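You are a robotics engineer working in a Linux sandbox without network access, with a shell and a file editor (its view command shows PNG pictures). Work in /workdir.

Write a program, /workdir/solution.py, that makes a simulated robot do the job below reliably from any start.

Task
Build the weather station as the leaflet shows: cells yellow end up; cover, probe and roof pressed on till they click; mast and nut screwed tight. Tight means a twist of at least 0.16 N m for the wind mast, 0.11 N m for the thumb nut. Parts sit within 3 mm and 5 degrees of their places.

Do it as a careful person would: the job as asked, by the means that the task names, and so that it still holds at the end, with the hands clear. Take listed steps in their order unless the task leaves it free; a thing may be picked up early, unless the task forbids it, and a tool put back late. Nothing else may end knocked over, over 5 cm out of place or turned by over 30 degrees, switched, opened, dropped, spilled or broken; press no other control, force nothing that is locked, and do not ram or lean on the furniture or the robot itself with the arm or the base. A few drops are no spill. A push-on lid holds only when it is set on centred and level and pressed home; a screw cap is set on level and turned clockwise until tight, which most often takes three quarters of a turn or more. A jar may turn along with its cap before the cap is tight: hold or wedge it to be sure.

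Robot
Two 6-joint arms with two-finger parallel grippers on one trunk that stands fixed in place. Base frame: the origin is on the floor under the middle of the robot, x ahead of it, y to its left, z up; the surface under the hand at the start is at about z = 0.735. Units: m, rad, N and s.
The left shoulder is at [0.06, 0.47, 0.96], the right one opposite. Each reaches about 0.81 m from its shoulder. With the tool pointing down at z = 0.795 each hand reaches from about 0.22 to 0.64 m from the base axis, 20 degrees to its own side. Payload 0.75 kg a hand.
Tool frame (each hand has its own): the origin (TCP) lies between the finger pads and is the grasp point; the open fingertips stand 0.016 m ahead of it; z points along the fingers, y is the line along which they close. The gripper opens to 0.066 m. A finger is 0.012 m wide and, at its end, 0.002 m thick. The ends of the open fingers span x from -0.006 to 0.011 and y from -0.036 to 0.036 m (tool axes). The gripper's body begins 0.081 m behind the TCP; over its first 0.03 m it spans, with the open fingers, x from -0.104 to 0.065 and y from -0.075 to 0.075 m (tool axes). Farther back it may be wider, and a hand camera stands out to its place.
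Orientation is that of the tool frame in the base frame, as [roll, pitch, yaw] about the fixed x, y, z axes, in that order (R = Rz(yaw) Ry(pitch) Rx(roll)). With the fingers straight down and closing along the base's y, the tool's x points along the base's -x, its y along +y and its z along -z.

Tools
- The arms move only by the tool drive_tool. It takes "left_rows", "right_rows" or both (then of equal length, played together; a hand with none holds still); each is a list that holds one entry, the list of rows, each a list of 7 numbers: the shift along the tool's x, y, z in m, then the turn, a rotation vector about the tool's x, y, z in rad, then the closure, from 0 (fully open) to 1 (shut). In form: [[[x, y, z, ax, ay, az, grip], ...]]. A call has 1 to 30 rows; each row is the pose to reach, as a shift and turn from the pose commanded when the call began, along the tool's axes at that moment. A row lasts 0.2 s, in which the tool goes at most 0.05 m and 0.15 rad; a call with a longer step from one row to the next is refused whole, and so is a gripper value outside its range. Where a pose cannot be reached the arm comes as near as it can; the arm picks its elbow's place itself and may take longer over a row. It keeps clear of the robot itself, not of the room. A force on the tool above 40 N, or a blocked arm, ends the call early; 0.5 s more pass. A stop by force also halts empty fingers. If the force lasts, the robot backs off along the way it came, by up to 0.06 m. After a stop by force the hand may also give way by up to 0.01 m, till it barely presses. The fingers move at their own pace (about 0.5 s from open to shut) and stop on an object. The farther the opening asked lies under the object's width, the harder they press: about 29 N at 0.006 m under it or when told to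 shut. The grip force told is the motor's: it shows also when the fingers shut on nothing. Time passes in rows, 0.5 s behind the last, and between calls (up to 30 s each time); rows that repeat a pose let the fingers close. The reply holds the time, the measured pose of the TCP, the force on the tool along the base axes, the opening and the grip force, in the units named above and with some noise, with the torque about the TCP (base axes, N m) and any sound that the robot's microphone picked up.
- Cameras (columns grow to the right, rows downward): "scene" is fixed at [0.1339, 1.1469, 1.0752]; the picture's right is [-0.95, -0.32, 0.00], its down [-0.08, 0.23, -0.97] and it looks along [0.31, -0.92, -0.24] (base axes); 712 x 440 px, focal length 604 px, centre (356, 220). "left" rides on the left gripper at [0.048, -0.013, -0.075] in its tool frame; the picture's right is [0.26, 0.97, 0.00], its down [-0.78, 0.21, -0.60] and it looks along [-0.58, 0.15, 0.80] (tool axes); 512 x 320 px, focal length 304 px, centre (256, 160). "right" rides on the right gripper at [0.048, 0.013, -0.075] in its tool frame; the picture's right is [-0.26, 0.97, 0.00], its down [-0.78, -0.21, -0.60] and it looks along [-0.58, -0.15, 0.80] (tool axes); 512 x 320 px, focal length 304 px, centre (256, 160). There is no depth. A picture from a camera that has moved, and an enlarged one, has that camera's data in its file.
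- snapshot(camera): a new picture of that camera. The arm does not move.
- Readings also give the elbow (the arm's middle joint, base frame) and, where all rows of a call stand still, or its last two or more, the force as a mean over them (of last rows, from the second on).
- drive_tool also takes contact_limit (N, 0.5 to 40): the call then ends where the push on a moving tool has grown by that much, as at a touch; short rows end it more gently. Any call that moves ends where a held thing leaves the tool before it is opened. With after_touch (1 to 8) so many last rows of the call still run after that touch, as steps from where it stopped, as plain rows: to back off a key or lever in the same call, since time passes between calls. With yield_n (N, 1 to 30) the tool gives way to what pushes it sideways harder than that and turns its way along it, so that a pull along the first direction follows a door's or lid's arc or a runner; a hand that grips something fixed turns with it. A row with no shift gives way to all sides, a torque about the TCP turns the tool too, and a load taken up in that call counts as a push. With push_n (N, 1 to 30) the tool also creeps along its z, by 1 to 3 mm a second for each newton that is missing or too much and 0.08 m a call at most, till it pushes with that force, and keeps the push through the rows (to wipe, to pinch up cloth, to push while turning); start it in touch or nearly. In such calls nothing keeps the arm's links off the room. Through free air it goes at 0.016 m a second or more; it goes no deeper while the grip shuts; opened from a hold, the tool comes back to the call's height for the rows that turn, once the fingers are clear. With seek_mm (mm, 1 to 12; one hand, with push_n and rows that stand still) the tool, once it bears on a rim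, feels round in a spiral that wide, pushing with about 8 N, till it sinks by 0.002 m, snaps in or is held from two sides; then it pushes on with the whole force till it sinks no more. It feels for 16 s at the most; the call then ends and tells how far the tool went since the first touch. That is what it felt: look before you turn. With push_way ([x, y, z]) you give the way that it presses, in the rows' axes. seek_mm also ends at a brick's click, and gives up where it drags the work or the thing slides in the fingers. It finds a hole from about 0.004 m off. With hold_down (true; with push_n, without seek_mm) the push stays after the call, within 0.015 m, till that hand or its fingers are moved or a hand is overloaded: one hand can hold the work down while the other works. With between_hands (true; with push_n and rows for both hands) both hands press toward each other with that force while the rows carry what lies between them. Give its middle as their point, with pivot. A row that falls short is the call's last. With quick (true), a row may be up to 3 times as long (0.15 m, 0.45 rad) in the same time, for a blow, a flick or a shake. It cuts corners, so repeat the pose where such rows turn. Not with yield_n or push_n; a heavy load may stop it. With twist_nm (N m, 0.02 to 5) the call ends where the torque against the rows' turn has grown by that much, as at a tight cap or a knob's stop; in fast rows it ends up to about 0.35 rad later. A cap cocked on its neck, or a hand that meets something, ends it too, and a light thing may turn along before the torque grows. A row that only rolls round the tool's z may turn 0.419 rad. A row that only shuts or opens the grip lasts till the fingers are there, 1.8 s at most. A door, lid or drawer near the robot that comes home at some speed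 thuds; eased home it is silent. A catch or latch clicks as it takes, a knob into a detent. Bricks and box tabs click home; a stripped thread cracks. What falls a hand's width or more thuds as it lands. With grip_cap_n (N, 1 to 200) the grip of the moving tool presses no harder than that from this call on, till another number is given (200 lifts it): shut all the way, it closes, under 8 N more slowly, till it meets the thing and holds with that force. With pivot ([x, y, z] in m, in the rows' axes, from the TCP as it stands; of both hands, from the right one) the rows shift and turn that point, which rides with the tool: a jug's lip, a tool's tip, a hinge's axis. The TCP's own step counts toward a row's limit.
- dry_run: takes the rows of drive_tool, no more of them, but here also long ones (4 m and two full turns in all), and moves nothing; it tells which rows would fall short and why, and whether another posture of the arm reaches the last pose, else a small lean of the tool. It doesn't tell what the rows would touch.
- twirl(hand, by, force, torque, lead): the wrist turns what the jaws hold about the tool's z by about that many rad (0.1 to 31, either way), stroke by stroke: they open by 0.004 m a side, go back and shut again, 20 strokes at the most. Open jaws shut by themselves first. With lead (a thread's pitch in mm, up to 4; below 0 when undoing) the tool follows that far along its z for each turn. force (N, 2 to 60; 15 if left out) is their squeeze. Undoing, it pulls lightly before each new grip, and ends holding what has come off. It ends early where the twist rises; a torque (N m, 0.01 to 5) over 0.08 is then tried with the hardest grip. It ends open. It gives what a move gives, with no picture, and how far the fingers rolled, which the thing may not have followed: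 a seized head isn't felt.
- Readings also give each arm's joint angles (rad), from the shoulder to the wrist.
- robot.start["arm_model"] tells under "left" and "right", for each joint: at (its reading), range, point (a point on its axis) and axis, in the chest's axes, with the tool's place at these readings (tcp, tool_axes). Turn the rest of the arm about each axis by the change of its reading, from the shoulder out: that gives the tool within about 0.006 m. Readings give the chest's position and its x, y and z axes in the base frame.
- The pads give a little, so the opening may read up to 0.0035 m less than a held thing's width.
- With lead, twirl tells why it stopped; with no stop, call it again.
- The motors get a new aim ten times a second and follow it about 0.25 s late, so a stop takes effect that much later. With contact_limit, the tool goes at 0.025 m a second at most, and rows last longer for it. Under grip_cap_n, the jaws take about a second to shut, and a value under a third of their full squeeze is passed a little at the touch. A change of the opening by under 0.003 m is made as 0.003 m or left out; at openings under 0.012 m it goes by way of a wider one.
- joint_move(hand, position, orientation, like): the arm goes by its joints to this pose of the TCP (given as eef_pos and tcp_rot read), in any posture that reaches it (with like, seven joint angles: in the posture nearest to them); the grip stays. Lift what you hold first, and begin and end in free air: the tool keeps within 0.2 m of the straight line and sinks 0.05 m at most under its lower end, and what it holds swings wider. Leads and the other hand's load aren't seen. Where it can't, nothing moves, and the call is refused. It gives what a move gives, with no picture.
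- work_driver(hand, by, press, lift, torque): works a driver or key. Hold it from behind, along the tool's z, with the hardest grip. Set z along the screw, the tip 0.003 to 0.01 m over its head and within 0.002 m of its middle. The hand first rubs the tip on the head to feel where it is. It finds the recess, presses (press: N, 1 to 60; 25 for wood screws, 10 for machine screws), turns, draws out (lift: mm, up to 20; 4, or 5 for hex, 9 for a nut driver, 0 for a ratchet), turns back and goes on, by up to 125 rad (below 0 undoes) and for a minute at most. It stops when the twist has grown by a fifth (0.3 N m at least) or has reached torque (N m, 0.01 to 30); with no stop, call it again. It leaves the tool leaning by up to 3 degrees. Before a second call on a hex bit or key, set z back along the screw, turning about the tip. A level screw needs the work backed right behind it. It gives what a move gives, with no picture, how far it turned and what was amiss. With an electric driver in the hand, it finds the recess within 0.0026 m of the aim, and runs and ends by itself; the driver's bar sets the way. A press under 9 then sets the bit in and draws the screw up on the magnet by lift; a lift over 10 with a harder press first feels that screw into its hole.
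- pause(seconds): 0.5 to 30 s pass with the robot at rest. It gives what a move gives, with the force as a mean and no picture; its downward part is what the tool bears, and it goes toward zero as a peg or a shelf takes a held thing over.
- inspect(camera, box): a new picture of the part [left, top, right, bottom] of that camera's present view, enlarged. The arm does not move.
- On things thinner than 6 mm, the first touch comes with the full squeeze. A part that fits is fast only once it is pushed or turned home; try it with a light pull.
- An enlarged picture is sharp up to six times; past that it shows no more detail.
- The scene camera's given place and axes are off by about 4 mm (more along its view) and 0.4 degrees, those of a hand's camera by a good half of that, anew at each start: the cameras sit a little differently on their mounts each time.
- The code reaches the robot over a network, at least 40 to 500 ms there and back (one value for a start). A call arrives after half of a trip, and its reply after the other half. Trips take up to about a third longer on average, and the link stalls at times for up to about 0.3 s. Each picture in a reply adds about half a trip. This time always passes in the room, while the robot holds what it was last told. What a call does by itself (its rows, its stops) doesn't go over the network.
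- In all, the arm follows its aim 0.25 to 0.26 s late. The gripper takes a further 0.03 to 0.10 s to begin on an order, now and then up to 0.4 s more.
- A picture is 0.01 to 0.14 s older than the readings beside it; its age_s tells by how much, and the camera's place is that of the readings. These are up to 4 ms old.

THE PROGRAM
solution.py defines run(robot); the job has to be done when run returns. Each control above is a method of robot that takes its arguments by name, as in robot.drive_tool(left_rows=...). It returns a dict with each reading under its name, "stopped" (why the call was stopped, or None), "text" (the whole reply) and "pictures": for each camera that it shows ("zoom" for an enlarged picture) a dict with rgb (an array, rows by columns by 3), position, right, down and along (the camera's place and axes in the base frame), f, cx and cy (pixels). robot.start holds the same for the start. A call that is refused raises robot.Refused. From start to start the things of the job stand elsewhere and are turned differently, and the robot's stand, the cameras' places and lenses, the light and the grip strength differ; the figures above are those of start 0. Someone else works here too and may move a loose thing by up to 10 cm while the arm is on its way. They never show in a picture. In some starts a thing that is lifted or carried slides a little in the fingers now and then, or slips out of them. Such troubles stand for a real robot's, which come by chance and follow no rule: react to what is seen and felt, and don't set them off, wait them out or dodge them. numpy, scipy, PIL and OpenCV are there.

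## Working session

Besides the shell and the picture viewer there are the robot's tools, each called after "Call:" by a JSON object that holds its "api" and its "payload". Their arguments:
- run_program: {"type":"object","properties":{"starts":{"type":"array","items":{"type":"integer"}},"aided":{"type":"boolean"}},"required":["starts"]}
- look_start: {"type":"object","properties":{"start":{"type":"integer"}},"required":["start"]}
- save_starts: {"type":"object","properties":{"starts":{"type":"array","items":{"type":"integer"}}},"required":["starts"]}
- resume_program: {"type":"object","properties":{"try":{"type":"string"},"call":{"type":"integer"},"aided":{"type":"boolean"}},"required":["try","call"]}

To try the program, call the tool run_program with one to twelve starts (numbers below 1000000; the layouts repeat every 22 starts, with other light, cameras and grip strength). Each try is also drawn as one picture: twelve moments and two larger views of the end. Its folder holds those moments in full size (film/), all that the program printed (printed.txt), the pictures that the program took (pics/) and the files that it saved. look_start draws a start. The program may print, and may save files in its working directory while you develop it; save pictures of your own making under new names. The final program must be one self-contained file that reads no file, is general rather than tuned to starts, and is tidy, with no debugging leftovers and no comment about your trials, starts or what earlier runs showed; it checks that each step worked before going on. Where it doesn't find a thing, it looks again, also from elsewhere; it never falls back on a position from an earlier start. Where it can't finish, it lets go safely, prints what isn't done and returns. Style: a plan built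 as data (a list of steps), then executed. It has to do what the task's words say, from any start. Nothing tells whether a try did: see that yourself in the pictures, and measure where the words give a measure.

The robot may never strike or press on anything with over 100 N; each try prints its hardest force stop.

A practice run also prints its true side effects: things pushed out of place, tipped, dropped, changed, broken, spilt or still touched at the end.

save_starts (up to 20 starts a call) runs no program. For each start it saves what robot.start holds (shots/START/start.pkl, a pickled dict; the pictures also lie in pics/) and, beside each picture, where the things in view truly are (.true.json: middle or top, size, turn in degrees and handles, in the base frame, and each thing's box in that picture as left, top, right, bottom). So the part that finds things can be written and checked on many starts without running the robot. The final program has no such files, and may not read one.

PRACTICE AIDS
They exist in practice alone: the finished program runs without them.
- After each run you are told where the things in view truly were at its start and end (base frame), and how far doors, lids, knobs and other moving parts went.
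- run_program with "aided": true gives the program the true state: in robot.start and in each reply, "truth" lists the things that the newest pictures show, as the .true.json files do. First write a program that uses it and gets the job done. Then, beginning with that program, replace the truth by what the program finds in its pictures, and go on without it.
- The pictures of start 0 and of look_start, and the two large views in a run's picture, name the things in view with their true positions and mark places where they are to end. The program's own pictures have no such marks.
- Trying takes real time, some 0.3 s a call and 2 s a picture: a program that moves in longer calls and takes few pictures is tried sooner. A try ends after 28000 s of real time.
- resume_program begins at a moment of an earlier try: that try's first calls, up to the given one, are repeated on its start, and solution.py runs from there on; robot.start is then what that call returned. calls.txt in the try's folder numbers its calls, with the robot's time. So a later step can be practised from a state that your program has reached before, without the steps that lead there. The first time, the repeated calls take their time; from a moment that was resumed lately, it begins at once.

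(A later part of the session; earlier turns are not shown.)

```bash
cd /workdir && cat src/h_grasp.py src/g_room.py
```

```text
# ------------------------------------------------------------ choosing grasps

PAD = np.array([3.5, 0, 9]) * MM        # the point between the pads that is set on a part's axis
TIP_HEIGHT, BACK_OFF, LIFT, JAW_PLAY, REGRASP_COST = 2 * MM, 45 * MM, 30 * MM, 12 * MM, 3.0
WIDEST_SWEEP, LEAST_BEND, TOP_GAP = 125 * DEG, 0.66, 4
TILTS = (0, 10, 20, 28, 35, 40, 44, 48, 51, 54, 57, 61, 66, 73, 80, 90, 100)
# Where a part may be held: the jaws' span and the height of the fingers' lowest corner on it (mm),
# and, if it is not round there, the azimuth from which the hand comes.  With no span, shut fingers press on it.
GRIPS = {
    "cell": [(14, 36, None)], "cover": [(28, 35.5, 0), (46.6, 35.5, 90)], "probe": [(13.6, 56, None)],
    "louvre": [(52, 2, None)], "roof": [(52, 2, None)], "tube": [(34, 42, None)], "funnel": [(52, 21, None)],
    "mast": [(18, 70, None)], "rotor": [(21.6, 20, None)], "ring": [(22, 2, None)], "vane": [(22, 14, None)],
    "nut": [(26, 2.5, None)], "mast collar": [(27.6, 13, None)],
    "temp socket": [(29.6, 28.5, None)], "rain socket": [(42.8, 31, None)],
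} | {f"{kind} top": [(0, SHAPES[kind].height / MM + TOP_GAP, None)] for kind in ("cell", "cover", "probe", "roof")}
SOCKETS = {"temp socket": TEMP * MM, "rain socket": RAIN * MM}
# The same for lying parts, with heights from their axis; then the place along that axis,
# and whether the jaws close on the part's ends.
LYING_GRIPS = {
    "cell": [(14, -5, None, 24, False), (47.6, -5, None, 23.8, True)],
    "cover": [(46.6, 0, 90, 27, False), (28, 6, 0, 27, False), (54.2, 3, 90, 27.1, True), (54.2, 13, 0, 27.1, True)],
    "probe": [(13.6, -4.8, None, 36, False)], "tube": [(34, -7, None, 35, False)],
    "mast": [(18, -6, None, 60, False), (18, -6, None, 80, False)],
}


@dataclass(frozen=True)
class Style:
    """A way to hold a part, whatever its turn about its own axis; lengths in mm."""
    tilt: float
    roll: float
    span: float
    low: float
    azimuth: float
    along: float = None
    endwise: bool = False

    @property
    def opening(self):
        return min(self.span * MM + JAW_PLAY, FULL_OPENING) if self.span else 0.0

    def grip(self):
        """The hand's pose in the part's frame, at azimuth zero."""
        height = self.low + 5.3 * abs(math.sin(self.tilt)) + 6 * abs(math.cos(self.tilt))
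        grip = pose((0, 0, height * MM), pointing(0, self.tilt, self.roll)) @ pose(-PAD)
        if self.along is None:
            return grip
        return pose((0, 0, self.along * MM), rot_y(90 * DEG) @ rot_z(90 * DEG * self.endwise)) @ grip

    @property
    def azimuths(self):
        if self.azimuth is None:
            return np.arange(0, 1 if self.endwise else 360, 7.5) * DEG
        return self.azimuth * DEG + np.array([0, math.pi])


@functools.cache
def styles(spot):
    ways = list(itertools.product(TILTS, GRIPS[spot]))
    ways += itertools.product(range(-56, 57, 7), LYING_GRIPS.get(spot, ()))
    return [Style(tilt * DEG, roll, *grip) for tilt, grip in ways for roll in (0, math.pi)]


@functools.cache
def grips(spot):
    """All poses of the hand in a part's frame, and the number of each one's style."""
    found = [(pose((SOCKETS.get(spot, 0), 0, 0), rot_z(azimuth)) @ style.grip, number)
             for number, style in enumerate(styles(spot)) for azimuth in style.azimuths]
    return tuple(np.array(column) for column in zip(*found))


@dataclass
class Hold:
    """A hand's pose in a part's frame, and the shift along its own axes by which it gets clear of the part."""
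    cost: float
    arm: Arm = None
    style: Style = None
    grip: np.ndarray = None
    away: np.ndarray = None


def strain(q):
    """A cost that grows toward the joints' limits and the singular postures."""
    room = np.maximum(np.minimum(q - JOINT_LOW, JOINT_HIGH - q), 0)
    return np.exp(-room / [0.1, 0.1, 0.17, 0.1, 0.13, 0.1]) @ [1.5, 1.5, 4, 1.5, 3, 1.5]


def ground_lift(hands, openings, mat):
    """How far each of these poses has to be raised to keep the fingertips off the ground."""
    tips = np.vstack([piece.points for piece in hand_shape(0).solids[:2]])
    outward = np.repeat([[0, 0.5, 0], [0, -0.5, 0]], len(tips) // 2, 0)
    tips = np.concatenate([tips + outward * (openings - less)[:, None, None] for less in (0, JAW_PLAY)], 1)
    heights = heights_over_ground(tips @ hands[:, :3, :3].transpose(0, 2, 1) + hands[:, None, :3, 3], mat)
    return np.maximum(TIP_HEIGHT - heights.min(1), 0)


class Site:
    """A pose at which a part is taken or set down, with the best hold there for each arm and style.

    `rise` is the way straight up from there, and `end` a pose to which the part is turned before it is let go.
    With `spins`, the part may come to stand there turned any way about its axis.  `spot` names other GRIPS
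    than the part's usual ones.
    """

    def __init__(self, thing, rooms, rise=LIFT, end=None, spins=False, spot=None):
        self.thing, self.rooms, self.rise, self.spins = thing, rooms, rise, spins
        self.end = thing.T if end is None else end
        self.sweep = round(norm(difference(thing.T, self.end)[3:]), 3)
        self.styles, self.holds = styles(spot or thing.kind), {}
        T, (local, numbers) = thing.T, grips(spot or thing.kind)
        hands = (T if thing.kind in ("cover", "base") else T @ pose(rotation=rot_z(heading(T[2, :2])))) @ local
        level = (np.abs(hands[:, 2, 1]) < 0.3) & (hands[:, 2, 2] < -0.25)
        self.hands, self.numbers = hands[level], numbers[level]
        self.costs = np.full((len(rooms), len(self.styles)), math.inf)      # too low, until checked
        for row, arm in zip(self.costs, rooms):
            costs, numbers, *_ = self.options(arm, self.hands, self.numbers)
            np.minimum.at(row, numbers, costs)

    def swept(self, hands, share=1.0):
        return between(self.thing.T, self.end, share) @ inv(self.thing.T) @ hands

    def options(self, arm, hands, numbers):
        """The holds within the arm's range: costs, style numbers, poses, ways out and the joint angles passed."""
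        near = arm.in_range(arm.joints(hands))
        hands, numbers = hands[near], numbers[near]
        opening, fuss = np.array([(s.opening, 0.3 * bool(s.roll) + s.endwise) for s in self.styles])[numbers].T
        lift = ground_lift(hands, opening, self.rooms[arm].mat)
        hands = shifted(hands, lift[:, None] * UP)
        last, found = self.swept(hands), []
        poses = [hands, shifted(hands, UP * self.rise), shifted(hands, UP * self.rise / 2)]
        poses += [self.swept(hands, 0.5), last] if self.sweep else []
        slant = 2 * (hands[:, 2, 2] + 1) + (hands[:, 2, 1] / 0.2) ** 2 + fuss
        for back, up, extra in ((BACK_OFF, 0, 0), (0, LIFT, 0.3), (1.7 * BACK_OFF, 0, 0.4)):
            away = up * UP - back * last[:, :3, 2]
            paths = arm.joints(np.stack(poses + [shifted(last, away / 2), shifted(last, away)], 1))
            good = arm.in_range(paths).all(1) & (np.ptp(paths, axis=1).max(1) < 1 + 2 * self.sweep) & (lift < 5 * MM)
            dip = (paths[:, 2, 1] - paths[:, 1, 1]) / self.rise
            idle = np.clip(1 - 4 * dip, 0, 3)       # a shoulder at rest sticks
            costs = slant + extra + idle + (strain(paths[:, 0]) + strain(paths).max(1)) / 2
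            away = np.einsum("ni,nij->nj", away, last[:, :3, :3])
            found.append([column[good] for column in (costs, numbers, hands, away, paths)])
        return [np.concatenate(column) for column in zip(*found)]

    def fits(self, hand, style, away):
        """Whether the fingers can get to the part and close on it without meeting the rest of it."""
        tests = [(1, 0.0, 4 * MM)]
        if not (self.spins and self.thing.kind in ("rotor", "vane")):
            tests += [(0, (style.span + 4) * MM, 0.2 * MM)]
            tests += [(share, style.opening, 2 * MM) for share in (0, 0.3, 0.6)]
        return all(hand_shape(round(width / MM)).distance(
            apply(inv(hand @ pose(share * away)) @ self.thing.T, self.thing.shape.skin)).min() > margin
            for share, width, margin in tests)

    def best(self, arm, style, hands):
        """The cheapest hold, among these poses of the hand, that is within reach and clear."""
        room, best = self.rooms[arm], Hold(math.inf)
        options = zip(*self.options(arm, hands, np.full(len(hands), self.styles.index(style))))
        for cost, _, hand, away, path in sorted(options, key=lambda option: option[0]):
            spare = 10 * MM if cost < best.cost else 0
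            for q in path:
                spare = room.spare(q, style.opening, spare, low=True) if spare > 0 else 0
            cost += 2.5 * (1 - spare / (10 * MM)) ** 2
            if spare > 0 and cost < best.cost and self.fits(hand, style, away) \
                    and room.spare(path[-1], 0, 3 * MM) >= 3 * MM:
                best = Hold(cost, arm, style, inv(self.thing.T) @ hand, away)
        return best

    def check(self, key):
        """Works out one entry of the costs in full; tells whether that was still to do."""
        if key in self.holds:
            return False
        side, number = divmod(key, len(self.styles))
        self.holds[key] = self.best(list(self.rooms)[side], self.styles[number], self.hands[self.numbers == number])
        self.costs.flat[key] = self.holds[key].cost
        return True


def cheapest_way(start, goal, stages):
    """The cheapest way to carry a part to its goal, if need be by way of stages: its cost and its legs.

    A leg is the hold that takes the part, and the site that it goes to.
    """
    sites = [start, goal] + stages
    while True:
        costs = np.array([site.costs.ravel() for site in sites])
        rests = [np.where(np.arange(len(sites)) == 1, 0, math.inf)]
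        for _ in range(3):
            via = (costs + (costs + rests[-1][:, None]).min(0)).min(1) + REGRASP_COST
            rests.append(np.r_[math.inf, 0, via[2:]])
        here, legs, total = 0, [], (costs[0] + costs + rests[-1][:, None]).min()
        while here != 1 and total < math.inf:
            following, key = divmod(int(np.argmin(costs[here] + costs + rests.pop()[:, None])), costs.shape[1])
            legs.append((sites[here], sites[following], key))
            here = following
        ends = [(site, key) for *pair, key in legs for site in pair]
        if not any(site.check(key) for site, key in ends[:1] + ends[::-1]):
            return total, [(a.holds[key], b) for a, b, key in legs]


def first_leg(start, goal, stages):
    cost, legs = cheapest_way(start, goal, [])
    if cost > REGRASP_COST + 2:
        cost, legs = cheapest_way(start, goal, stages())
    if not legs:
        raise Trouble(f"no hand can bring the {start.thing.kind} to its place")
    return legs[0]


def best_hold(site):
    _, legs = cheapest_way(site, site, [])
    if not legs:
        raise Trouble(f"no hand can get at the {site.thing.kind}")
    return legs[0][0]


def best_site(arm, sites):
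    """The hold and the site at which an arm can best set down what it holds."""
    arm.centre_load()
    turns = [pose(rotation=rot_z(turn * DEG)) for turn in range(0, 360, 180 if arm.load.kind == "cover" else 5)]
    holds = [(site.best(arm, arm.engaged.style, site.thing.T @ turns @ inv(arm.grip)), site) for site in sites]
    return min(holds, key=lambda pair: pair[0].cost, default=(Hold(math.inf), None))


def widest_sweep(site, roomy=True):
    """The hold from which a hand can go farthest round a standing part, and the two ends of that way.

    If there is no way with room to spare, it takes a narrow one.
    """
    gap, most_strain = (2 * MM, 1.6) if roomy else (0.1 * MM, 3.0)
    step, axis, ways = 3 * DEG, site.thing.T[:3, 3], []

    def longest(free):
        labels, count = ndimage.label(free)
        return max((np.flatnonzero(labels == k + 1) for k in range(count)), key=len, default=np.zeros(0, int))

    def worth(style, run):
        return min(len(run) * step, WIDEST_SWEEP) - 0.5 * style.tilt - 0.2 * bool(style.roll)

    for arm, style in itertools.product(site.rooms, site.styles):
        azimuths = heading(axis - arm.shoulder) + np.arange(-30, 31) * step
        hands = np.array([pose(axis, rot_z(azimuth)) for azimuth in azimuths]) @ style.grip
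        qs = arm.joints(hands)
        free = arm.in_range(qs) & (strain(qs) < most_strain) & (qs[:, 2] > LEAST_BEND)
        free &= np.abs(np.gradient(qs, axis=0)).max(1) < 3 * step
        if style.along is None and style.tilt < 70 * DEG:
            ways.append((worth(style, longest(free)), arm, style, hands, qs, free))
    best = -math.inf, None
    for bound, arm, style, hands, qs, free in sorted(ways, key=lambda way: -way[0]):
        if bound > best[0]:
            run = longest([ok and site.rooms[arm].spare(q, style.opening, gap) >= gap for ok, q in zip(free, qs)])
            if len(run) > 3 and worth(style, run) > best[0]:
                for k in run[len(run) // 2], run[-2], run[1]:
                    hold = site.best(arm, style, hands[k:k + 1])
                    if hold.arm:
                        back, forth = np.clip((run[[-1, 0]] - k) * step, -WIDEST_SWEEP, WIDEST_SWEEP)
                        best = worth(style, run), (hold, back, forth)
                        break
    if best[1] is None and not roomy:
        raise Trouble(f"no hand can turn the {site.thing.kind}")
    return best[1] or widest_sweep(site, roomy=False)


# ------------------------------------------------------------- keeping clear

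# How far the fingertips, finger roots and parts of the gripper's body keep off things.
HAND_MARGINS = np.array([1.2, 1.2, 4, 4, 7, 9, 7, 4]) * MM
TRAVEL_MARGIN, ARM_MARGIN, CUBE = 16 * MM, 22 * MM, 30 * MM
TRUNK = Shape(block("black", (0, 220), (-700, 700), (735, 850)),
              *[lathe("black", (140, 850), (140, 930), at=(60, y, 0), sides=12) for y in (470, -470)])


class Room:
    """What one arm has to keep clear of: points on things, and the ground under them."""

    def __init__(self, arm, mat, things, other=None):
        self.arm, self.mat = arm, mat
        x, y = mat.shape.points[:, :2].max(0)
        corners = np.array([(x, y, 0), (-x, y, 0), (-x, -y, 0), (x, -y, 0), (x, y, 0)])
        rim = np.vstack([np.linspace(a, b, 200) for a, b in zip(corners, corners[1:])])
        clouds = [(apply(mat.T, rim), 0), (TRUNK.skin, 0)] + [(apply(t.T, t.shape.skin), 0) for t in things]
        clouds += [(apply(t.T, t.shape.skin[::4]), ARM_MARGIN) for t in (other.body() if other else ())]
        self.points = np.vstack([points for points, _ in clouds])
        self.padding = np.concatenate([np.full(len(points), padding) for points, padding in clouds])
        cubes = np.floor(self.points / CUBE).astype(int)
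        _, first, number = np.unique(cubes @ [1, 1000, 1000000], return_index=True, return_inverse=True)
        self.centres = (cubes[first] + 0.5) * CUBE
        self.members = np.split(np.argsort(number), np.cumsum(np.bincount(number))[:-1])
        self.reaches = np.array([0.87 * CUBE + self.padding[m].max() for m in self.members])

    def gap(self, piece, T, horizon, ground=True):
        """How far a solid is from everything, up to the horizon."""
        normals = T[:3, :3] @ piece.planes[:, :3].T
        offsets = piece.planes[:, 3] - T[:3, 3] @ normals
        gap = min(horizon, heights_over_ground(apply(T, piece.points), self.mat).min()) if ground else horizon
        near = np.flatnonzero(np.linalg.norm(self.centres - apply(T, piece.middle), axis=1)
                              < piece.radius + self.reaches + gap)
        near = near[(self.centres[near] @ normals + offsets).max(1) < self.reaches[near] + gap]
        if len(near):
            index = np.concatenate([self.members[k] for k in near])
            gap = min(gap, ((self.points[index] @ normals + offsets).max(1) - self.padding[index]).min())
        return gap

    def spare(self, q, width, enough, load=None, grip=None, low=False, least=0.0):
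        """The room that hand, forearm and load have beyond their margins; exact between `least` and `enough`.

        With `low`, the fingertips may come down to the ground.
        """
        T, (elbow, wrist, _) = self.arm.hand_at(q), arm_points(self.arm.shoulder, q)
        solids = [(piece, T, margin) for piece, margin in zip(hand_shape(round(width / MM)).solids, HAND_MARGINS)]
        solids.append((LIMB.solids[0], limb(elbow, wrist).T, 10 * MM))
        solids += [(piece, T @ grip, 0.0) for piece in (load.shape.solids if load else ())]
        for k, (piece, place, margin) in enumerate(solids):
            enough = min(enough, self.gap(piece, place, enough + margin + 1e-9, k > 1 or not low) - margin)
            if enough < least:
                break
        return enough

    def route(self, goal, chance):
        """Joint waypoints from where the arm is to the goal, or None."""
        arm, start = self.arm, self.arm.q
        spare = lambda q, least: self.spare(q, arm.width, TRAVEL_MARGIN, arm.load, arm.grip, least=least)
        ends = [(arm.hand_at(q)[:3, 3], spare(q, -math.inf) - 3 * MM) for q in (start, goal)]

        def clear(q):
            ways = [(room, norm(arm.hand_at(q)[:3, 3] - end)) for end, room in ends]
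            near_ends = [max(room + 0.12 * way, min(room + 0.5 * (way - LIFT), 0)) for room, way in ways]
            need = min(TRAVEL_MARGIN - 1e-6, *near_ends)
            return spare(q, need) >= need

        def joined(a, b):
            count = 2 + int(np.abs(b - a) @ [0.7, 0.7, 0.5, 0.15, 0.2, 0.1] / 0.02)
            shares = np.linspace(0, 1, count + 1)[1:-1]
            return all(clear(a + share * (b - a)) for share in sorted(shares, key=lambda s: (s * 4.1) % 1))

        def raised(q):
            T = arm.hand_at(q)
            lifts = [UP * up - T[:3, 2] * back for up, back in ((0.04, 0), (0.03, 0.04), (0.09, 0.03), (0.15, 0.06))]
            return [arm.joints(shifted(T, lift)) for lift in lifts]

        def drawn_in():
            hands, backs = [arm.hand_at(q) for q in (start, goal)], (0.09, 0.13) if arm.load else ()
            top = max(T[2, 3] for T in hands) + 0.015
            return [arm.joints(shifted(T, (-back, 0, top - T[2, 3]))) for back in backs for T in hands]

        def random_vias():
            for _ in range(60):
                q = start + chance.uniform(0, 1) * (goal - start) + chance.normal(0, 0.25, 6)
                T = arm.hand_at(q)
                T[2, 3] = chance.uniform(0.92, 1.15)
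                yield arm.joints(T)

        if joined(start, goal):
            return [goal]
        trees = [[start]], [[goal]]
        for via in itertools.chain(drawn_in(), raised(start), raised(goal), random_vias()):
            if not (arm.in_range(via) and clear(via)):
                continue
            links = [next((path + [via] for path in tree[:12] if joined(path[-1], via)), None) for tree in trees]
            if all(links):
                return links[0][1:] + links[1][-2::-1]
            for tree, link in zip(trees, links):
                tree += [link] if link else []
        return None
```

```bash
cd /workdir && cat src/j_plan.py; sed -n 1,330p src/k_build.py
```

```text
# ------------------------------------------------------------------ the plan

@dataclass(frozen=True)
class Step:
    """A part goes on or into its host, down a guide of `travel` mm to `place` (mm, in the host's frame).

    The fingers that hold it push with up to `force`.  A part that `clicks` is pressed until it does,
    and drawn upright if it `may_lean` after that.
    A screw gets a `first_turn` from the hand that brings it.  Its `twists` tell where it is held after that,
    the twist in N m up to which it is turned there, and the most turns.
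    """
    part: str
    host: str
    place: tuple
    travel: float
    force: float = 9.0
    clicks: bool = False
    may_lean: bool = False
    first_turn: float = 0.0
    twists: tuple = ()

    @property
    def pressable(self):
        return f"{self.part} top" in GRIPS


PLAN = [
    Step("cell", "base", (HOLDER - CELL_STEP, 0, 26.5), 33.5, force=14),
    Step("cell", "base", (HOLDER + CELL_STEP, 0, 26.5), 33.5, force=14),
    Step("cover", "base", (HOLDER, 0, 27.1), 49, force=20, clicks=True),
    Step("probe", "base", (TEMP, 0, 27.5), 10, force=20, clicks=True, may_lean=True),
    Step("louvre", "probe", (0, 0, 10), 62),
    Step("louvre", "probe", (0, 0, 23), 49),
    Step("louvre", "probe", (0, 0, 36), 36),
    Step("louvre", "probe", (0, 0, 49), 23),
    Step("roof", "probe", (0, 0, 62.5), 9.5, force=20, clicks=True, may_lean=True),
    Step("tube", "base", (RAIN, 0, 26), 17.5),
    Step("funnel", "tube", (0, 0, 60), 10),
    Step("mast", "base", (WIND, 0, 27.5), 10, first_turn=20 * DEG,
         twists=(("mast", 0.12, 5.5), ("mast collar", 0.18, 1.5))),
    Step("rotor", "mast", (0, 0, 99), 71),
    Step("ring", "mast", (0, 0, 129), 41),
    Step("vane", "mast", (0, 0, 137.3), 32.7),
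    Step("nut", "mast", (0, 0, 162), 12, first_turn=45 * DEG, twists=(("nut", 0.14, 9),)),
]
HOSTS = {step.part: step.host for step in PLAN}


# ------------------------------------------------------------------ building

HOVER, TIPPED, PERCHED = 12 * MM, 8 * DEG, 20 * DEG
TOP_PUSH, SEATED, CENTRED, SQUARE, ROUNDS = 32.0, 2.3 * MM, 3 * MM, 4.5 * DEG, 12
STRAY, SHORT_STROKE, FIRM_TURN = 3.5 * MM, 50 * DEG, 70 * DEG
PROBE_FOOT, PROBE_REACH, PLUMB = np.array([TEMP, 0, 32.5]) * MM, 60 * MM, 1.5 * MM
AWKWARD, CLEARING_COST, LAYING_COST, NEIGHBOURHOOD, SWINGS = 4.0, 1.5, 5.0, 0.13, (-16, -12, -8, 8, 12, 16)

# A way to get at a part: what is put aside first, the socket by which the base is swung, and the base after that.
Clearing = collections.namedtuple("Clearing", "cost blockers socket base")


def credit(thing, support, views, scene):
    """How well the pictures bear out a fitted part, from 0 to 1."""
    share, count = support
    return share * min(count / 12, 1) * colouring(thing, views, scene, unseen=1.0)


def slips(T, hand):
    """A held part's pose, and those to which it may have slid or tipped between the pads."""
    across = hand[:3, 1]
    return [T] + [shifted(T, slip * MM * way) for slip in (-7, 7) for way in (UP, np.cross(UP, across))] \
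        + [turned(T, tip * DEG * across, apply(hand, PAD)) for tip in (-7, 7, -16, 16, -28, 28)]


def best_fit(thing, guesses, spread, views, scene):
    """Fits a part from one guess after another, the likeliest first, and keeps the best; returns its credit."""
    trials = []
    for number, T in enumerate(guesses):
        thing.T = T
        support = fit({thing: belief(thing, *spread)}, views, scene, (7, 5, 3, 2, 1.2, 0.8), 0.8 * MM)[thing]
        trials.append((credit(thing, support, views, scene) * (0.93 if number else 1), number, thing.T))
    worth, _, thing.T = max(trials)
    note("  trials", np.array([t[0] for t in trials]))
    return worth


class Builder(Bench):
    """Takes the parts, puts them in their places and checks them there."""

    def __init__(self, robot):
        super().__init__(robot)
        self.mishaps = Trouble, robot.Refused, np.linalg.LinAlgError
        self.placed, self.fast = None, False    # this step's part once it is on, and whether it has clicked or is tight
        self.passes = 0                         # how often it has been twisted or drawn upright
        self.upset, self.stale = False, True    # whether the hands have to be freed, and the parts to be found anew
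        self.swings = []                        # the sockets by which the base is swung aside, and its poses before
        self.clearings_left = 5

    def host(self, step):
        return next(thing for thing in [self.base] + self.built if thing.kind == step.host)

    def seat(self, step, height=0.0, turn=0.0):
        """A level pose over the step's place, along the axis of its host."""
        place = apply(self.host(step).T, np.array(step.place) * MM + height * UP)
        return pose(place, self.base.T[:3, :3] @ rot_z(turn))

    def offset(self, step, thing):
        """Where a part's foot is, seen from its seat."""
        return apply(inv(self.seat(step)), thing.T[:3, 3])

    def squared(self, step, thing, height):
        """The pose nearest to a part's own in which it stands straight, so far over its seat."""
        axes = self.seat(step)[:3, :3]
        turn = heading(axes.T @ rot(swing(thing.T[:3, 2], axes[:, 2])) @ thing.T[:3, 0])
        return self.seat(step, height, math.pi * round(turn / math.pi) if thing.kind == "cover" else turn)

    # Measuring

    def close_views(self, subject, elevation, side=None):
        """Two pictures by the nearer hand's camera, and all that may show in them."""
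        arm = min(self.arms, key=lambda arm: norm(subject.middle - arm.shoulder))
        self.park(arm.other)
        if arm.drift > MOST_DRIFT:
            self.park(arm)
        return self.views_of(arm, subject, elevation, side), self.scene(arm)

    def examine(self, thing):
        """Fits a loose part to new close pictures, from several guesses, as an inner edge may pass for its contour."""
        side = thing.T[:3, 2] if thing.kind in ("cover", "tube") and lean(thing.T) > 0.5 else None
        views, scene = self.close_views(Subject(thing, thing.middle, thing.shape.radius + 12 * MM), 38 * DEG, side)
        before, trials = thing.T, []
        for number, shift in enumerate([0 * UP, 0 * UP, *circle(3 * MM, 0, 4)]):
            thing.T = shifted(before, shift)
            fit({thing: resting_belief(thing, self.mat, 4 * MM)}, views, scene, (6, 4) * (not number) + (2.5, 1.5), MM)
            support = fit({thing: grounded_belief(thing, self.mat)}, views, scene, (2.5, 1.5, 0.8, 0.5), 0.7 * MM)
            trials.append((credit(thing, support[thing], views, scene), number, thing.T))
        worth, _, thing.T = max(trials)
        note("examine", thing.kind, np.array([t[0] for t in trials]), d6(before, thing.T), mm(thing.middle), lean(thing.T) / DEG)
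        keep("look_" + thing.kind, views, [thing], scene)
        if worth < 0.25:
            raise Trouble(f"the {thing.kind} is not where it was")
        if back_to_front(thing, views):
            note("turned over")
            turn_over(thing)

    def track(self, step, views, scene):
        """Follows the base, which may slide, and lays the pictures true on the step's host."""
        base, host = self.base, self.host(step)
        prior = belief(base, (1.5 * MM, 1.5 * MM, FIXED), (FIXED, FIXED, 0.006))
        before, v0 = self.base.T.copy(), [v.T for v in views]  # dev
        share, _ = fit({base: prior}, views, scene, (3, 2, 1.2), 2.5 * MM, self.riders(base), 10 * MM)[base]
        fit({host: belief(host)}, views, scene, (3, 2, 1.2), 2 * MM, self.riders(host), 7 * MM)
        note("  track", share, "base", d6(before, self.base.T), "slips", *[mm((inv(a) @ v.T)[:2, 3]) for a, v in zip(v0, views)])
        if share < 0.35:
            keep("lost", views, [self.base, host], scene)
            raise Trouble("the station is not where it was")

    def riders(self, host):
        return [thing for thing in self.built if thing is not self.placed and host.kind in ("base", HOSTS[thing.kind])]

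    def find_held(self, step, arm, elevation):
        """Fits the part that is held over its seat to pictures of both cameras; tells whether it shows there."""
        thing, host, watcher = arm.load, self.host(step), arm.other
        entry, top = self.seat(step, step.travel * MM)[:3, 3], apply(thing.T, [0, 0, min(thing.shape.height, 0.08)])
        radius = max(norm(top - entry) / 2 + 16 * MM, min(thing.shape.radius, 0.05) + 8 * MM)
        subject = Subject(thing, (entry + top) / 2 - UP * 8 * MM, radius, entry + circle(12 * MM, 0, 16))
        views = self.views_of(watcher, subject, elevation) + [arm.look()]
        scene, before = self.scene(watcher), thing.T
        self.track(step, views, scene)
        best_fit(thing, slips(before, arm.hand), (3 * MM, (0.05, 0.15, 0.05), arm.hand[:3, :3]), views, scene)
        beliefs = {host: belief(host), thing: belief(thing, MM, 0.02)}
        support = fit(beliefs, views, scene, (2, 1.2, 0.8, 0.5), MM, self.riders(host))
        note("measure", support[thing], credit(thing, support[thing], views, scene), support[host], "in hand", d6(inv(arm.hand) @ before, inv(arm.hand) @ thing.T))
        keep("hover_" + thing.kind, views, [thing, host], scene)
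        return credit(thing, support[thing], views, scene) > 0.2

    def measure_load(self, step, arm):
        """Notes how the held part sits in the hand."""
        for elevation in (20, 36):
            if self.find_held(step, arm, elevation * DEG):
                return arm.hold(arm.load)
            arm.load.T = arm.hand @ arm.grip
        raise Trouble(f"the {step.part} does not show in the fingers as it should")

    def find_placed(self, step, elevation):
        """Fits the part that has been put on to new pictures; tells whether it shows on its seat."""
        thing, host, span = self.placed, self.host(step), step.travel * MM + self.placed.shape.height
        ball = self.seat(step, span / 2 - 6 * MM)[:3, 3], max(span / 2, thing.shape.radius, 20 * MM) + 18 * MM
        expected = np.clip(self.offset(step, thing)[2], 0, step.travel * MM)
        thing.T = self.squared(step, thing, expected)
        views, scene = self.close_views(Subject(thing, *ball), elevation)
        self.track(step, views, scene)
        guesses = [pose((0, 0, height)) for height in np.r_[expected, np.arange(0, step.travel + 6, 6) * MM]]
        guesses += [pose(rotation=rot_z(turn * DEG)) for turn in SPINS.get(thing.kind, ())[1:]]
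        guesses += [pose((0, 0, (step.travel - 2) * MM), rot(tip)) for tip in circle(PERCHED, 0, 8)]
        spread = (1.5 * MM, 1.5 * MM, 3 * MM), (0.05, 0.05, 0.2)
        worth = best_fit(thing, self.squared(step, thing, 0.0) @ guesses, spread, views, scene)
        beliefs = {host: belief(host), thing: belief(thing, *spread)}
        fit(beliefs, views, scene, (2.5, 1.5, 0.8, 0.5), 1.5 * MM, self.riders(host))
        note("check", thing.kind, worth, mm(self.offset(step, thing)), lean(thing.T) / DEG)
        keep("done_" + thing.kind, views, [thing, host], scene)
        if back_to_front(thing, views):
            note("turned over")
            turn_over(thing)
        return worth > 0.32 and self.offset(step, thing)[2] > -2 * SEATED

    def check(self, step):
        """Returns how high the part that has been put on stands over its seat, or None if it is askew.

        What seems amiss is looked at again from higher up.
        """
        thing, askew = self.placed, None
        for elevation in (24, 38, 52):
            if self.find_placed(step, elevation * DEG):
                askew, offset = thing.T, self.offset(step, thing)
                if lean(thing.T) > math.pi / 2:
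                    break
                if max(lean(thing.T) / SQUARE, norm(offset[:2]) / CENTRED) < (2 if self.fast or step.twists else 1):
                    if not (step.clicks and self.fast):     # what has clicked keeps its slant
                        thing.T = self.squared(step, thing, offset[2] if offset[2] > SEATED else 0.0)
                    return offset[2]
        if self.fast:
            thing.T = self.squared(step, thing, 0.0)
        elif askew is None:
            self.built.remove(thing)
            self.placed = None
        else:
            thing.T = askew
            return None
        raise Trouble(f"the {thing.kind} does not show in its place")

    # Carrying

    def reach(self, thing, hold):
        """Brings the open fingers round a part, or the shut ones over it; returns the hand's pose there."""
        arm = hold.arm
        self.park(arm.other)
        arm.open_to(hold.style.opening)
        self.go(arm, arm.joints(thing.T @ hold.grip @ pose(hold.away)))
        if hold.style.span:
            views, scene = [arm.look()], self.scene(arm)
            before = thing.T.copy()  # dev
            support = fit({thing: belief(thing, 0.8 * MM, 0.005)}, views, scene, (3.5, 2, 1.2, 0.8), 0.3 * MM)[thing]
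            note("pre", support, credit(thing, support, views, scene), d6(before, thing.T))
            keep("pre_" + thing.kind, views, [thing], scene)
            if thing is not self.placed and credit(thing, support, views, scene) < 0.07:
                raise Trouble(f"the {thing.kind} is not where it was")
        arm.engaged = hold
        if not arm.settle(thing.T @ hold.grip, PAD, np.array([1.3, 1.3, 1.2]) * MM):
            raise Trouble(f"the fingers cannot get at the {thing.kind}")
        return thing.T @ hold.grip

    def shut_on(self, thing, arm):
        arm.open_to(0)
        if not arm.grips:
            note("width", mm(arm.width))
            raise Trouble(f"the fingers did not get the {thing.kind}")

    def pick(self, thing, hold, rise):
        arm = hold.arm
        self.reach(thing, hold)
        if thing is self.placed:
            self.loose.append(self.built.pop())
            self.placed = None
        self.shut_on(thing, arm)
        note("shut", mm(arm.width), hold.style.span, d6(arm.hand, thing.T @ hold.grip))
        arm.hold(thing)
        arm.slide(shifted(arm.hand, UP * rise))

    def carry(self, arm, sites):
        """Takes the held part over the site that suits its hand best; returns the hand's pose at that site."""
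        hold, site = best_site(arm, sites)
        if hold.arm is None:
            raise Trouble(f"the {arm.load.kind} cannot be set down as it is held")
        hand, arm.engaged = site.thing.T @ hold.grip, hold
        self.park(arm.other)
        self.go(arm, arm.joints(shifted(hand, UP * site.rise)))
        return hand

    def set_down(self, arm, sites):
        hand = self.carry(arm, sites)
        hand = shifted(hand, -UP * heights_over_ground(apply(hand @ arm.grip, arm.load.shape.points), self.mat).min())
        if arm.settle(shifted(hand, 5 * MM * UP), PAD, 3 * MM):
            for _, push in itertools.islice(arm.descent(PAD, apply(hand, PAD)[2]), 12):
                if push > 2 or arm.hand[2, 3] < hand[2, 3] - 2 * MM:
                    break
        note("down", d6(arm.hand, hand))
        arm.let_go()

    def unload(self, arm):
        """Sets the held part down on free ground, as little aslant as its seat in the fingers allows."""
        for rests in [None] + [[(0, tip, 12)] for tip in (15, 30, 50, 70, 90)]:
            sites = self.stages(arm.load, {arm: self.room(arm, alone=True)}, rests=rests)
            if best_site(arm, sites)[0].arm:
                break
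        self.set_down(arm, sites)

    def fetch(self, step):
        """Takes the step's part, if need be anew by way of a stage; returns the arm that holds it, and its goal."""
        candidates = [self.placed] if self.placed else [thing for thing in self.loose if thing.kind == step.part]
        thing = min(candidates, key=lambda thing: max(self.pick_cost(thing), AWKWARD) + norm(self.offset(step, thing)))
        top = step.travel * MM + HOVER
        for _ in range(4):
            if not self.placed:
                self.examine(thing)
            sunk = top - apply(inv(self.seat(step)) @ thing.T, thing.shape.points)[:, 2].min()
            rooms, rise = self.rooms(thing), max(sunk, HOVER) if self.placed else LIFT
            goal = Site(thing.at(self.seat(step)), rooms, top, self.seat(step, 0, -step.first_turn), spins=True)
            hold, site = first_leg(Site(thing, rooms, rise), goal, lambda: self.stages(thing, rooms))
            note("hold", hold.arm.name, hold.style.tilt / DEG, hold.style, hold.cost, "direct" if site is goal else site.thing.T[:3, 3])
            self.pick(thing, hold, rise)
            if site is goal:
                return hold.arm, goal
            self.set_down(hold.arm, [site])
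        raise Trouble(f"no hand gets a useful hold on the {step.part}")

    # Making room

    def foreseen(self, kind):
        """The bench as it will be when the last part of a kind has its turn."""
        steps = PLAN[:max(number for number, step in enumerate(PLAN) if step.part == kind)]
        bench = self.imagined(base=self.base.at(self.swings[0][1] if self.swings else self.base.T), built=[],
                              loose=[t for t in self.loose if all(t.kind != step.part for step in steps)])
        for step in steps:
            bench.built.append(Thing(step.part, bench.seat(step)))
        return bench

    def best_clearing(self, thing):
        """The easiest way to get at a part, if need be with a neighbour put aside or the base swung round."""
        ways, others = [Clearing(self.pick_cost(thing), [], None, self.base)], [t for t in self.loose if t is not thing]
        for other in others if self.clearings_left else ():
            if norm(other.middle - thing.middle) < NEIGHBOURHOOD + other.shape.radius:
                fuss = CLEARING_COST + self.pick_cost(other) + LAYING_COST * (other.kind in ("probe", "mast"))
                cost = self.imagined(loose=[t for t in others if t is not other]).pick_cost(thing)
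                ways.append(Clearing(cost + fuss, [other], None, self.base))
        for socket, angle in itertools.product(SOCKETS, SWINGS if self.clearings_left else ()):
            far_end = apply(self.base.T, [-1.35 * SOCKETS[socket], 0, 0])
            base = self.base.at(turned(self.base.T, angle * DEG * UP, far_end))
            if base.T[0, 3] < self.base.T[0, 3]:
                blockers = [t for t in self.loose if overlap(t, base) > -10 * MM]
                fuss = CLEARING_COST + abs(angle) * DEG + len(blockers)
                ways.append(Clearing(self.imagined(base=base).pick_cost(thing) + fuss, blockers, socket, base))
        return min(ways, key=lambda way: way.cost)

    def swing_base(self, socket, T):
        """Takes the base by a socket and draws it round to a pose."""
        base = self.base
        hold = best_hold(Site(base, self.rooms(base), end=T, spot=socket))
        note("swing", socket, hold.arm.name, hold.style.tilt / DEG, hold.cost, d6(base.T, T))
        self.reach(base, hold)
        self.shut_on(base, hold.arm)
        hold.arm.drag(T @ inv(base.T) @ hold.arm.hand, 4 * MM)
        self.move_station(T)
        hold.arm.let_go()

    def put_aside(self, thing, *planned):
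        """Carries a loose part to free ground in front."""
        rooms = self.rooms(thing)
        start = Site(thing, rooms)
        ways = [cheapest_way(start, stage, []) for stage in self.stages(thing, rooms, *planned)]
        for hold, stage in min(ways, key=lambda way: way[0], default=(math.inf, []))[1]:
            note("aside", thing.kind, hold.arm.name, hold.style, hold.cost, stage.thing.T[:3, 3])
            self.pick(thing, hold, LIFT)
            self.set_down(hold.arm, [stage])

    def make_room(self):
        """Brings to the front what would be shut in at its turn; tells whether that has moved the base.

        A base that has been swung aside is swung back once the parts are out.
        """
        for thing in self.loose:
            later = self.foreseen(thing.kind).pick_cost(thing)
            if later > AWKWARD and self.best_clearing(thing).cost < later - 1:
                self.examine(thing)
                way = self.best_clearing(thing)
                note("shut in", thing.kind, later, way.cost, [t.kind for t in way.blockers], way.socket)
                self.clearings_left -= bool(way.blockers or way.socket)
```

```bash
cd /workdir && sed -n 330,580p src/k_build.py; cat dev/e39.py dev/plan2.py dev/sim.py
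```

```text
                self.clearings_left -= bool(way.blockers or way.socket)
                for other in way.blockers:
                    self.examine(other)
                    self.put_aside(other, way.base)
                if way.socket:
                    self.swings += 2 * [(way.socket, self.base.T)]      # two tries for the way back
                    self.swing_base(way.socket, way.base.T)
                    return True
                if way.blockers:
                    return self.make_room()
                self.put_aside(thing)
        while self.swings:
            socket, before = self.swings.pop()
            if norm(difference(self.base.T, before)[:3]) > 8 * MM:
                self.swing_base(socket, before)
                return True
        return False

    # Fitting together

    def lower(self, step, arm, patience):
        """Lowers the held part toward its seat; tells whether it got far enough to be let go.

        Until it is inside its guide, it is pushed with no more than `patience`.
        """
        arm.clicked, inside = False, False
        for reply, push in itertools.islice(arm.descent(arm.grip[:3, 3], self.seat(step)[2, 3]), 60):
            *aside, height = self.offset(step, arm.load)
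            if not (inside or arm.clicked) and norm(aside) > 2 * CENTRED:
                break
            inside = height < (step.travel - 2.5) * MM or arm.clicked
            home = arm.clicked if step.clicks else inside and push > 2 if step.twists else push and height < 1.8 * MM
            if home or reply["stopped"] or push > (step.force if inside else patience) or height < -3 * MM:
                break
        note("lowered", inside, arm.clicked, mm(self.offset(step, arm.load)))
        if not inside:  # dev
            keep("blocked_" + step.part, [arm.other.look(arm.load.T[:3, 3], 0.03)], [arm.load, self.host(step)], self.scene(arm.other))
        arm.ease()
        if not arm.grips:
            raise Trouble(f"the {step.part} has left the fingers")
        return inside and (step.twists or step.pressable or height < 3 * SEATED)

    def lift_off(self, step, arm):
        arm.slide(shifted(arm.hand, UP * max(step.travel * MM + HOVER - self.offset(step, arm.load)[2], 3 * MM)))

    def put_on(self, step):
        """Lines the part up over its seat and lowers it, anew if it meets a rim; a screw gets its first turn."""
        arm, goal = self.fetch(step)
        self.carry(arm, [goal])
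        for patience in step.force * np.array([0.5, 0.5, 0.75, 1]):
            self.measure_load(step, arm)
            if lean(arm.load.T) > TIPPED:
                self.carry(arm, [goal])
                self.measure_load(step, arm)
            hand = self.squared(step, arm.load, (step.travel + 3) * MM) @ inv(arm.grip)
            aligned = arm.settle(hand, arm.grip[:3, 3], np.array([0.7, 0.7, 2]) * MM)
            note("aligned", aligned, mm(self.offset(step, arm.load)))
            if aligned and self.lower(step, arm, patience):
                break
            self.lift_off(step, arm)
        else:
            raise Trouble(f"the {step.part} does not go in")
        if step.first_turn:
            arm.orbit(shifted(arm.hand, -2 * MM * UP), self.seat(step)[:3, 3], -step.first_turn)
            arm.ease()
        self.leave_on(arm)
        self.fast = step.clicks and arm.clicked

    def leave_on(self, arm):
        self.placed, self.fast, self.passes = arm.load, False, 0
        self.loose.remove(arm.load)
        self.built.append(arm.load)
        arm.let_go()

    def press(self, step):
        """Presses the part home with shut fingers on its top; tells whether it clicked."""
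        thing = self.placed
        hold = best_hold(Site(thing, self.rooms(thing), spot=f"{thing.kind} top"))
        note("press", hold.arm.name, hold.style.tilt / DEG, hold.cost)
        arm, touch = hold.arm, apply(self.reach(thing, hold), PAD)[2] - TOP_GAP * MM
        floor, arm.clicked = touch - self.offset(step, thing)[2] - 6 * MM, False
        for reply, push in itertools.islice(arm.descent(PAD, touch), 60):
            if arm.clicked or reply["stopped"] or push > TOP_PUSH or apply(arm.hand, PAD)[2] < floor:
                break
        arm.ease()
        arm.let_go()
        return arm.clicked

    def true_up(self):
        """Tells whether the probe stands upright; if a click has left it leaning, draws it up by the topmost part."""
        thing, foot = self.placed, apply(self.base.T, PROBE_FOOT)
        views, scene = self.close_views(Subject(thing, foot + 25 * MM * UP, 65 * MM), 24 * DEG)
        fit({self.base: belief(self.base)}, views, scene, (3, 2, 1.2), 2.5 * MM, roam=7 * MM)
        beliefs = {self.base: belief(self.base), thing: belief(thing, (2 * MM, 2 * MM, MM), 0.04)}
        fit(beliefs, views, scene, (4, 2.5, 1.5, 0.8, 0.5), MM)
        astray = (apply(thing.T, [0, 0, foot[2] + PROBE_REACH - thing.T[2, 3]]) - foot) * [1, 1, 0]
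        note("plumb", thing.kind, mm(astray), thing.T[:2, 2] / DEG)
        keep("plumb_" + thing.kind, views, [thing, self.base], scene)
        if norm(astray) < PLUMB * (1 + self.passes / 4):
            return True
        hold, self.passes = best_hold(Site(thing, self.rooms(thing))), self.passes + 1
        arm, hand = hold.arm, self.reach(thing, hold)
        self.shut_on(thing, arm)
        across = arm.hand[:3, 1]
        note("  squeezed", d6(hand, arm.hand))
        arm.drag(shifted(arm.hand, across * (across @ (hand - arm.hand)[:3, 3]) - astray), 0.7 * MM)
        thing.T = turned(thing.T, np.cross(astray, UP) / PROBE_REACH, foot)
        arm.let_go()
        return False

    def sight(self, arm):
        """Finds the screw between the open fingers anew, as the arm's readings have it in this posture."""
        thing, views, scene = self.placed, [arm.look()], self.scene(arm)
        before = thing.T
        prior = belief(thing, (2.5 * MM, 2.5 * MM, 0.6 * MM), 0.001)
        support = fit({thing: prior}, views, scene, (6, 4, 2.5, 1.5, 0.8), 0.3 * MM)[thing]
        note("  sight", support, credit(thing, support, views, scene), mm(thing.T[:3, 3] - before[:3, 3]))
        thing.T = shifted(before, thing.T[:3, 3] - before[:3, 3])
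        if credit(thing, support, views, scene) < 0.2:
            keep("sight_" + thing.kind, views, [thing], scene)
            raise Trouble(f"the {thing.kind} does not show between the fingers")

    def wind(self, step, spot, twist, turns):
        """Turns the screw clockwise in strokes; tells whether it came to resist with this twist within so many turns.

        Strokes with open fingers teach the arm its slack at both ends, and the twist of its own friction.
        After a firm stroke they are kept short, as fingers that slip on a tight screw may roll off it.
        """
        thing = self.placed
        hold, back, forth = widest_sweep(Site(thing.at(self.squared(step, thing, 0.0)), self.rooms(thing), spot=spot))
        note("wind", spot, hold.arm.name, hold.style.tilt / DEG, back / DEG, forth / DEG, mm(self.offset(step, thing)))
        thing.T, arm = self.squared(step, thing, np.clip(self.offset(step, thing)[2], 0, step.travel * MM)), hold.arm
        self.park(arm)
        self.reach(thing, hold)
        slack, idle, firm, tight = {back: arm.bias, forth: arm.bias}, [], [], False
        angle_left, firm_turn = turns * 2 * math.pi, 0.0

        def swing_open(end):
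            arm.bias = slack.get(end, slack[back])
            arm.orbit(thing.T @ hold.grip, thing.T[:3, 3], end, free=True)
            slack[end] = arm.bias

        while not tight and angle_left > 0:
            start = min(back, forth + SHORT_STROKE) if any(firm[-2:]) else back
            swing_open(start)
            self.sight(arm)
            pads = apply(thing.T @ hold.grip, PAD)
            miss = apply(arm.hand, PAD) - pads  # dev
            if len(idle) < 3 or norm(apply(arm.hand, PAD) - pads) > STRAY:
                swing_open(forth)
                idle.append(arm.torque[2])
                note("  idle", mm(miss), arm.torque[2], mm(apply(arm.hand, PAD) - pads))
                if len(idle) > len(firm) + 9:
                    raise Trouble(f"the fingers cannot follow the {thing.kind}")
                continue
            self.shut_on(thing, arm)
            axis, arm.bias = pads + arm.hand[:3, 1] * (arm.hand[:3, 1] @ (arm.hand[:3, 3] - pads)), slack[forth]
            h0 = arm.hand  # dev
            arm.orbit(shifted(arm.hand, -MM * UP), axis, forth - start)
            firm.append(arm.torque[2] - np.median(idle) > twist)
            angle_left -= start - forth
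            firm_turn += firm[-1] * (start - forth)
            tight = firm[-1] and sum(firm[-6:]) >= 3 and firm_turn > FIRM_TURN
            note("  STROKE", len(firm), "FIRM" if firm[-1] else "", f"a={rotvec(arm.hand[:3, :3] @ h0[:3, :3].T)[2] / DEG:.0f}", arm.torque[2] - np.median(idle), "miss", mm(miss), "end", mm(apply(arm.hand @ inv(h0), axis) - axis), mm(arm.width), "at", mm(self.offset(step, thing)))
            arm.open_to(hold.style.opening)
        swing_open(back)
        arm.orbit(thing.T @ hold.grip, thing.T[:3, 3], 0.0)
        arm.let_go()
        return tight

    # Seeing a step through

    def free_hands(self, step):
        """Sets down what is still held, and takes both hands out of the way."""
        for arm in self.arms:
            if arm.engaged:
                arm.ease()
            over_seat = arm.load and norm(self.offset(step, arm.load)[:2]) < 20 * MM
            if arm.load and arm.grips:
                if over_seat:
                    self.lift_off(step, arm)
                self.unload(arm)
            elif over_seat:
                self.leave_on(arm)
            elif arm.engaged:
                arm.let_go()
        self.park(self.arms[1])
        for arm in self.arms:
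            if not self.park(arm):
                arm.slide(shifted(arm.hand, LIFT * UP))
                raise Trouble(f"the {arm.name} hand finds no way out")
        self.upset = False

    def advance(self, step):
        """Does what the step needs next; tells whether it is seen to be done."""
        if self.upset:
            self.free_hands(step)
        while self.stale:
            self.take_stock(collections.Counter(s.part for s in PLAN) - collections.Counter(t.kind for t in self.built))
            self.stale = self.make_room()
        if not self.placed and any(thing.kind == step.part for thing in self.loose):
            self.put_on(step)
        elif not self.placed:       # a part that is nowhere else may be on its seat
            self.placed = Thing(step.part, self.seat(step))
            self.built.append(self.placed)
        height = self.check(step)
        if height is None:
            self.put_on(step)
        elif step.twists and (height > SEATED or not self.fast):
            stage = step.twists[self.passes % len(step.twists)]
            self.fast = self.wind(step, *stage) and stage is step.twists[-1]
            self.passes += 1
        elif height < SEATED and (self.fast or not step.clicks):
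            return not step.may_lean or self.true_up()
        elif step.pressable:
            self.fast |= self.press(step)
        else:
            self.put_on(step)
        return False

    def carry_out(self, step):
        """Works at a step until it is done, starting afresh after a mishap; tells whether that worked."""
        self.placed, self.fast, self.passes = None, False, 0
        for _ in range(ROUNDS):
            try:
                if self.advance(step):
                    self.placed.shape = HUBS.get(step.part, self.placed.shape)
                    return True
            except self.mishaps as mishap:
                print(f"{step.part}: {mishap}")
                note("TROUBLE", step.part, mishap)
                self.upset = self.stale = True
        return False

    def withdraw(self, step):
        for _ in range(3):
            try:
                return self.free_hands(step)
            except self.mishaps as mishap:
                print(f"withdrawing: {mishap}")


def run(robot):
    builder = Builder(robot)
    left = list(itertools.dropwhile(builder.carry_out, PLAN))
    builder.withdraw((left or PLAN)[0])
    print("Not done: " + ", ".join(step.part for step in left) if left else "The weather station is built.")
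exec(open('dev/lib.py').read())
def why(b,t):
    s=Site(t,b.rooms(t))
    for arm in b.arms:
        costs,numbers,hands,away,paths=s.options(arm,s.hands,s.numbers);room=s.rooms[arm];print(arm.name,'in range',arm.in_range(arm.joints(s.hands)).sum(),'options',len(costs))
        for n in np.unique(numbers):
            st=s.styles[n];best=[]
            for c,H,aw,P in zip(*[x[numbers==n] for x in (costs,hands,away,paths)]):
                g=[(room.gap(p,arm.hand_at(q),.05,k>1)-m,k,j) for j,q in enumerate(P) for k,(p,m) in enumerate(zip(hand_shape(round(st.opening/MM)).solids,HAND_MARGINS))]
                best.append((round(min(g)[0]*1e3,1),*min(g)[1:],round(c,1),round(heading(H[:3,2])/DEG),s.fits(H,st,aw)))
            print('  ',round(st.tilt/DEG),bool(st.roll),st.along,len(best),*max(best))
if __name__=='__main__':
    b=load('runs/047_start96/ck1071.pkl');V,_,_=kept('runs/047_start96/survey1071.pkl');b.fixtures[-1]=find_leaflet(V,b.mat)
    why(b,Thing('louvre',pose((.766,.305,.7355))))
exec(open('dev/lib.py').read())
import copy,re
def first(run):
    return load(min(glob.glob(f'runs/{run}/ck*.pkl'),key=lambda f:int(re.findall(r'ck(\d+)',f)[0])))
def pick_cost(b,th): s=Site(th,b.rooms(th));return cheapest_way(s,s,[])[0]/2
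if sys.argv[0].endswith('plan2.py'):
  for run in sys.argv[2:]:
    b=first(run);out=[];t0=time.time();now={id(t):pick_cost(b,t) for t in b.loose}
    for step in PLAN:
        S=b.seat(step);c=[t for t in b.loose if t.kind==step.part]
        if not c: out.append(step.part+' MISSING');b.built.append(Thing(step.part,S));continue
        th=max(c,key=lambda t:norm(t.middle-S[:3,3]));rooms=b.rooms(th)
        start=Site(th,rooms);goal=Site(th.at(S),rooms,step.travel*MM+HOVER,float(sys.argv[1])*DEG*bool(step.twists),True)
        p=cheapest_way(start,start,[])[0]/2;g=cheapest_way(goal,goal,[])[0]/2;d=cheapest_way(start,goal,[])[0]
        if d>3: out.append(f'{step.part}{np.round(th.middle[:2],2)} now {now[id(th)]:.1f} then {p:.1f} goal {g:.1f} direct {d:.1f} via {cheapest_way(start,goal,b.stages(th,rooms))[0]:.1f}')
        th.T=S;b.loose.remove(th);b.built.append(th)
    print(run,f'{time.time()-t0:.0f}s',np.round(b.base.T[:2,3],2),'\n    '+'\n    '.join(out),flush=True)
# planner-only simulation: sim.py SEED N run...
exec(open('dev/plan2.py').read())
LOG=[]
def note(*a): 
    if a[0] in('shut in','aside','swing'): LOG.append(' '.join(f'{x:.1f}' if isinstance(x,float) else str(x) for x in (a[:2] if a[0]!='shut in' else a)))
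class Sim(Builder):
    def examine(s,t):pass
    def pick(s,t,h,rise):
        s.cur=t;s.worst=max(s.worst,(h.cost,t.kind))
        if t is s.placed: s.loose.append(s.built.pop());s.placed=None
    def set_down(s,arm,sites): s.cur.T=sites[0].thing.T;LOG.append(f'>{s.cur.kind}{np.round(s.cur.middle[:2],2)}L{lean(s.cur.T)/DEG:.0f}')
    def swing_base(s,socket,T): best_hold(Site(s.base,s.rooms(s.base),end=T,spot=socket));LOG.append('swing');s.move_station(T)
    def room_all(s):
        for _ in range(12):
            if not s.make_room():return
        raise Trouble('loop')
    def do(s,step,move=None):
        s.placed=None
        if move: move(s);s.room_all()
        s.fetch(step);t=s.cur;t.T=s.seat(step);t.shape=HUBS.get(t.kind,t.shape);s.loose.remove(t);s.built.append(t)
def sim(run):
    b=first(run);b.__class__=Sim;b.worst=(0,'');LOG.clear();return b
def mover(rng,step):
    def f(b):
        t=min([t for t in b.loose if t.kind==step.part],key=lambda t:norm(b.offset(step,t)));T0=t.T
        for _ in range(200):
            a=rng.uniform(0,7);t.T=shifted(turned(T0,rng.uniform(-.5,.5)*UP,apply(T0,t.shape.middle)),rng.uniform(.035,.1)*np.array([math.cos(a),math.sin(a),0]))
            t.T[2,3]-=heights_over_ground(apply(t.T,t.shape.points),b.mat).min()
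            if not on_edge(t,b.mat) and all(overlap(t,o)<-8*MM for o in b.things(t)): LOG.append(f'MOVED {t.kind} {np.round(T0[:2,3],2)}->{np.round(t.T[:2,3],2)}');return
        t.T=T0
    return f
if sys.argv[0].endswith('sim.py'):
  rng=np.random.default_rng(int(sys.argv[1]))
  for run in sys.argv[3:]:
    for n in range(max(1,int(sys.argv[2]))):
        b=sim(run);t0=time.time();k=rng.choice([i for i,s in enumerate(PLAN) if not any(t.kind==s.part and at_home(t,b.mat) for t in b.loose)]) if int(sys.argv[2]) else 99
        try:
            b.room_all()
            if k<99: LOG.clear()
            for i,step in enumerate(PLAN[:k+1]):
                if k<99 and i<k:
                    t=min([t for t in b.loose if t.kind==step.part],key=lambda t:norm(b.offset(step,t)));t.T=b.seat(step);b.loose.remove(t);b.built.append(t);b.worst=(0,'')
                else: b.do(step,i==k and mover(rng,step))
            r='ok'
        except Trouble as e: r=f'FAIL {e}'
        print(run,np.round(b.base.T[:2,3],2),r,f'{time.time()-t0:.0f}s worst {b.worst[0]:.1f} {b.worst[1]} |',' | '.join(LOG),flush=True)
```

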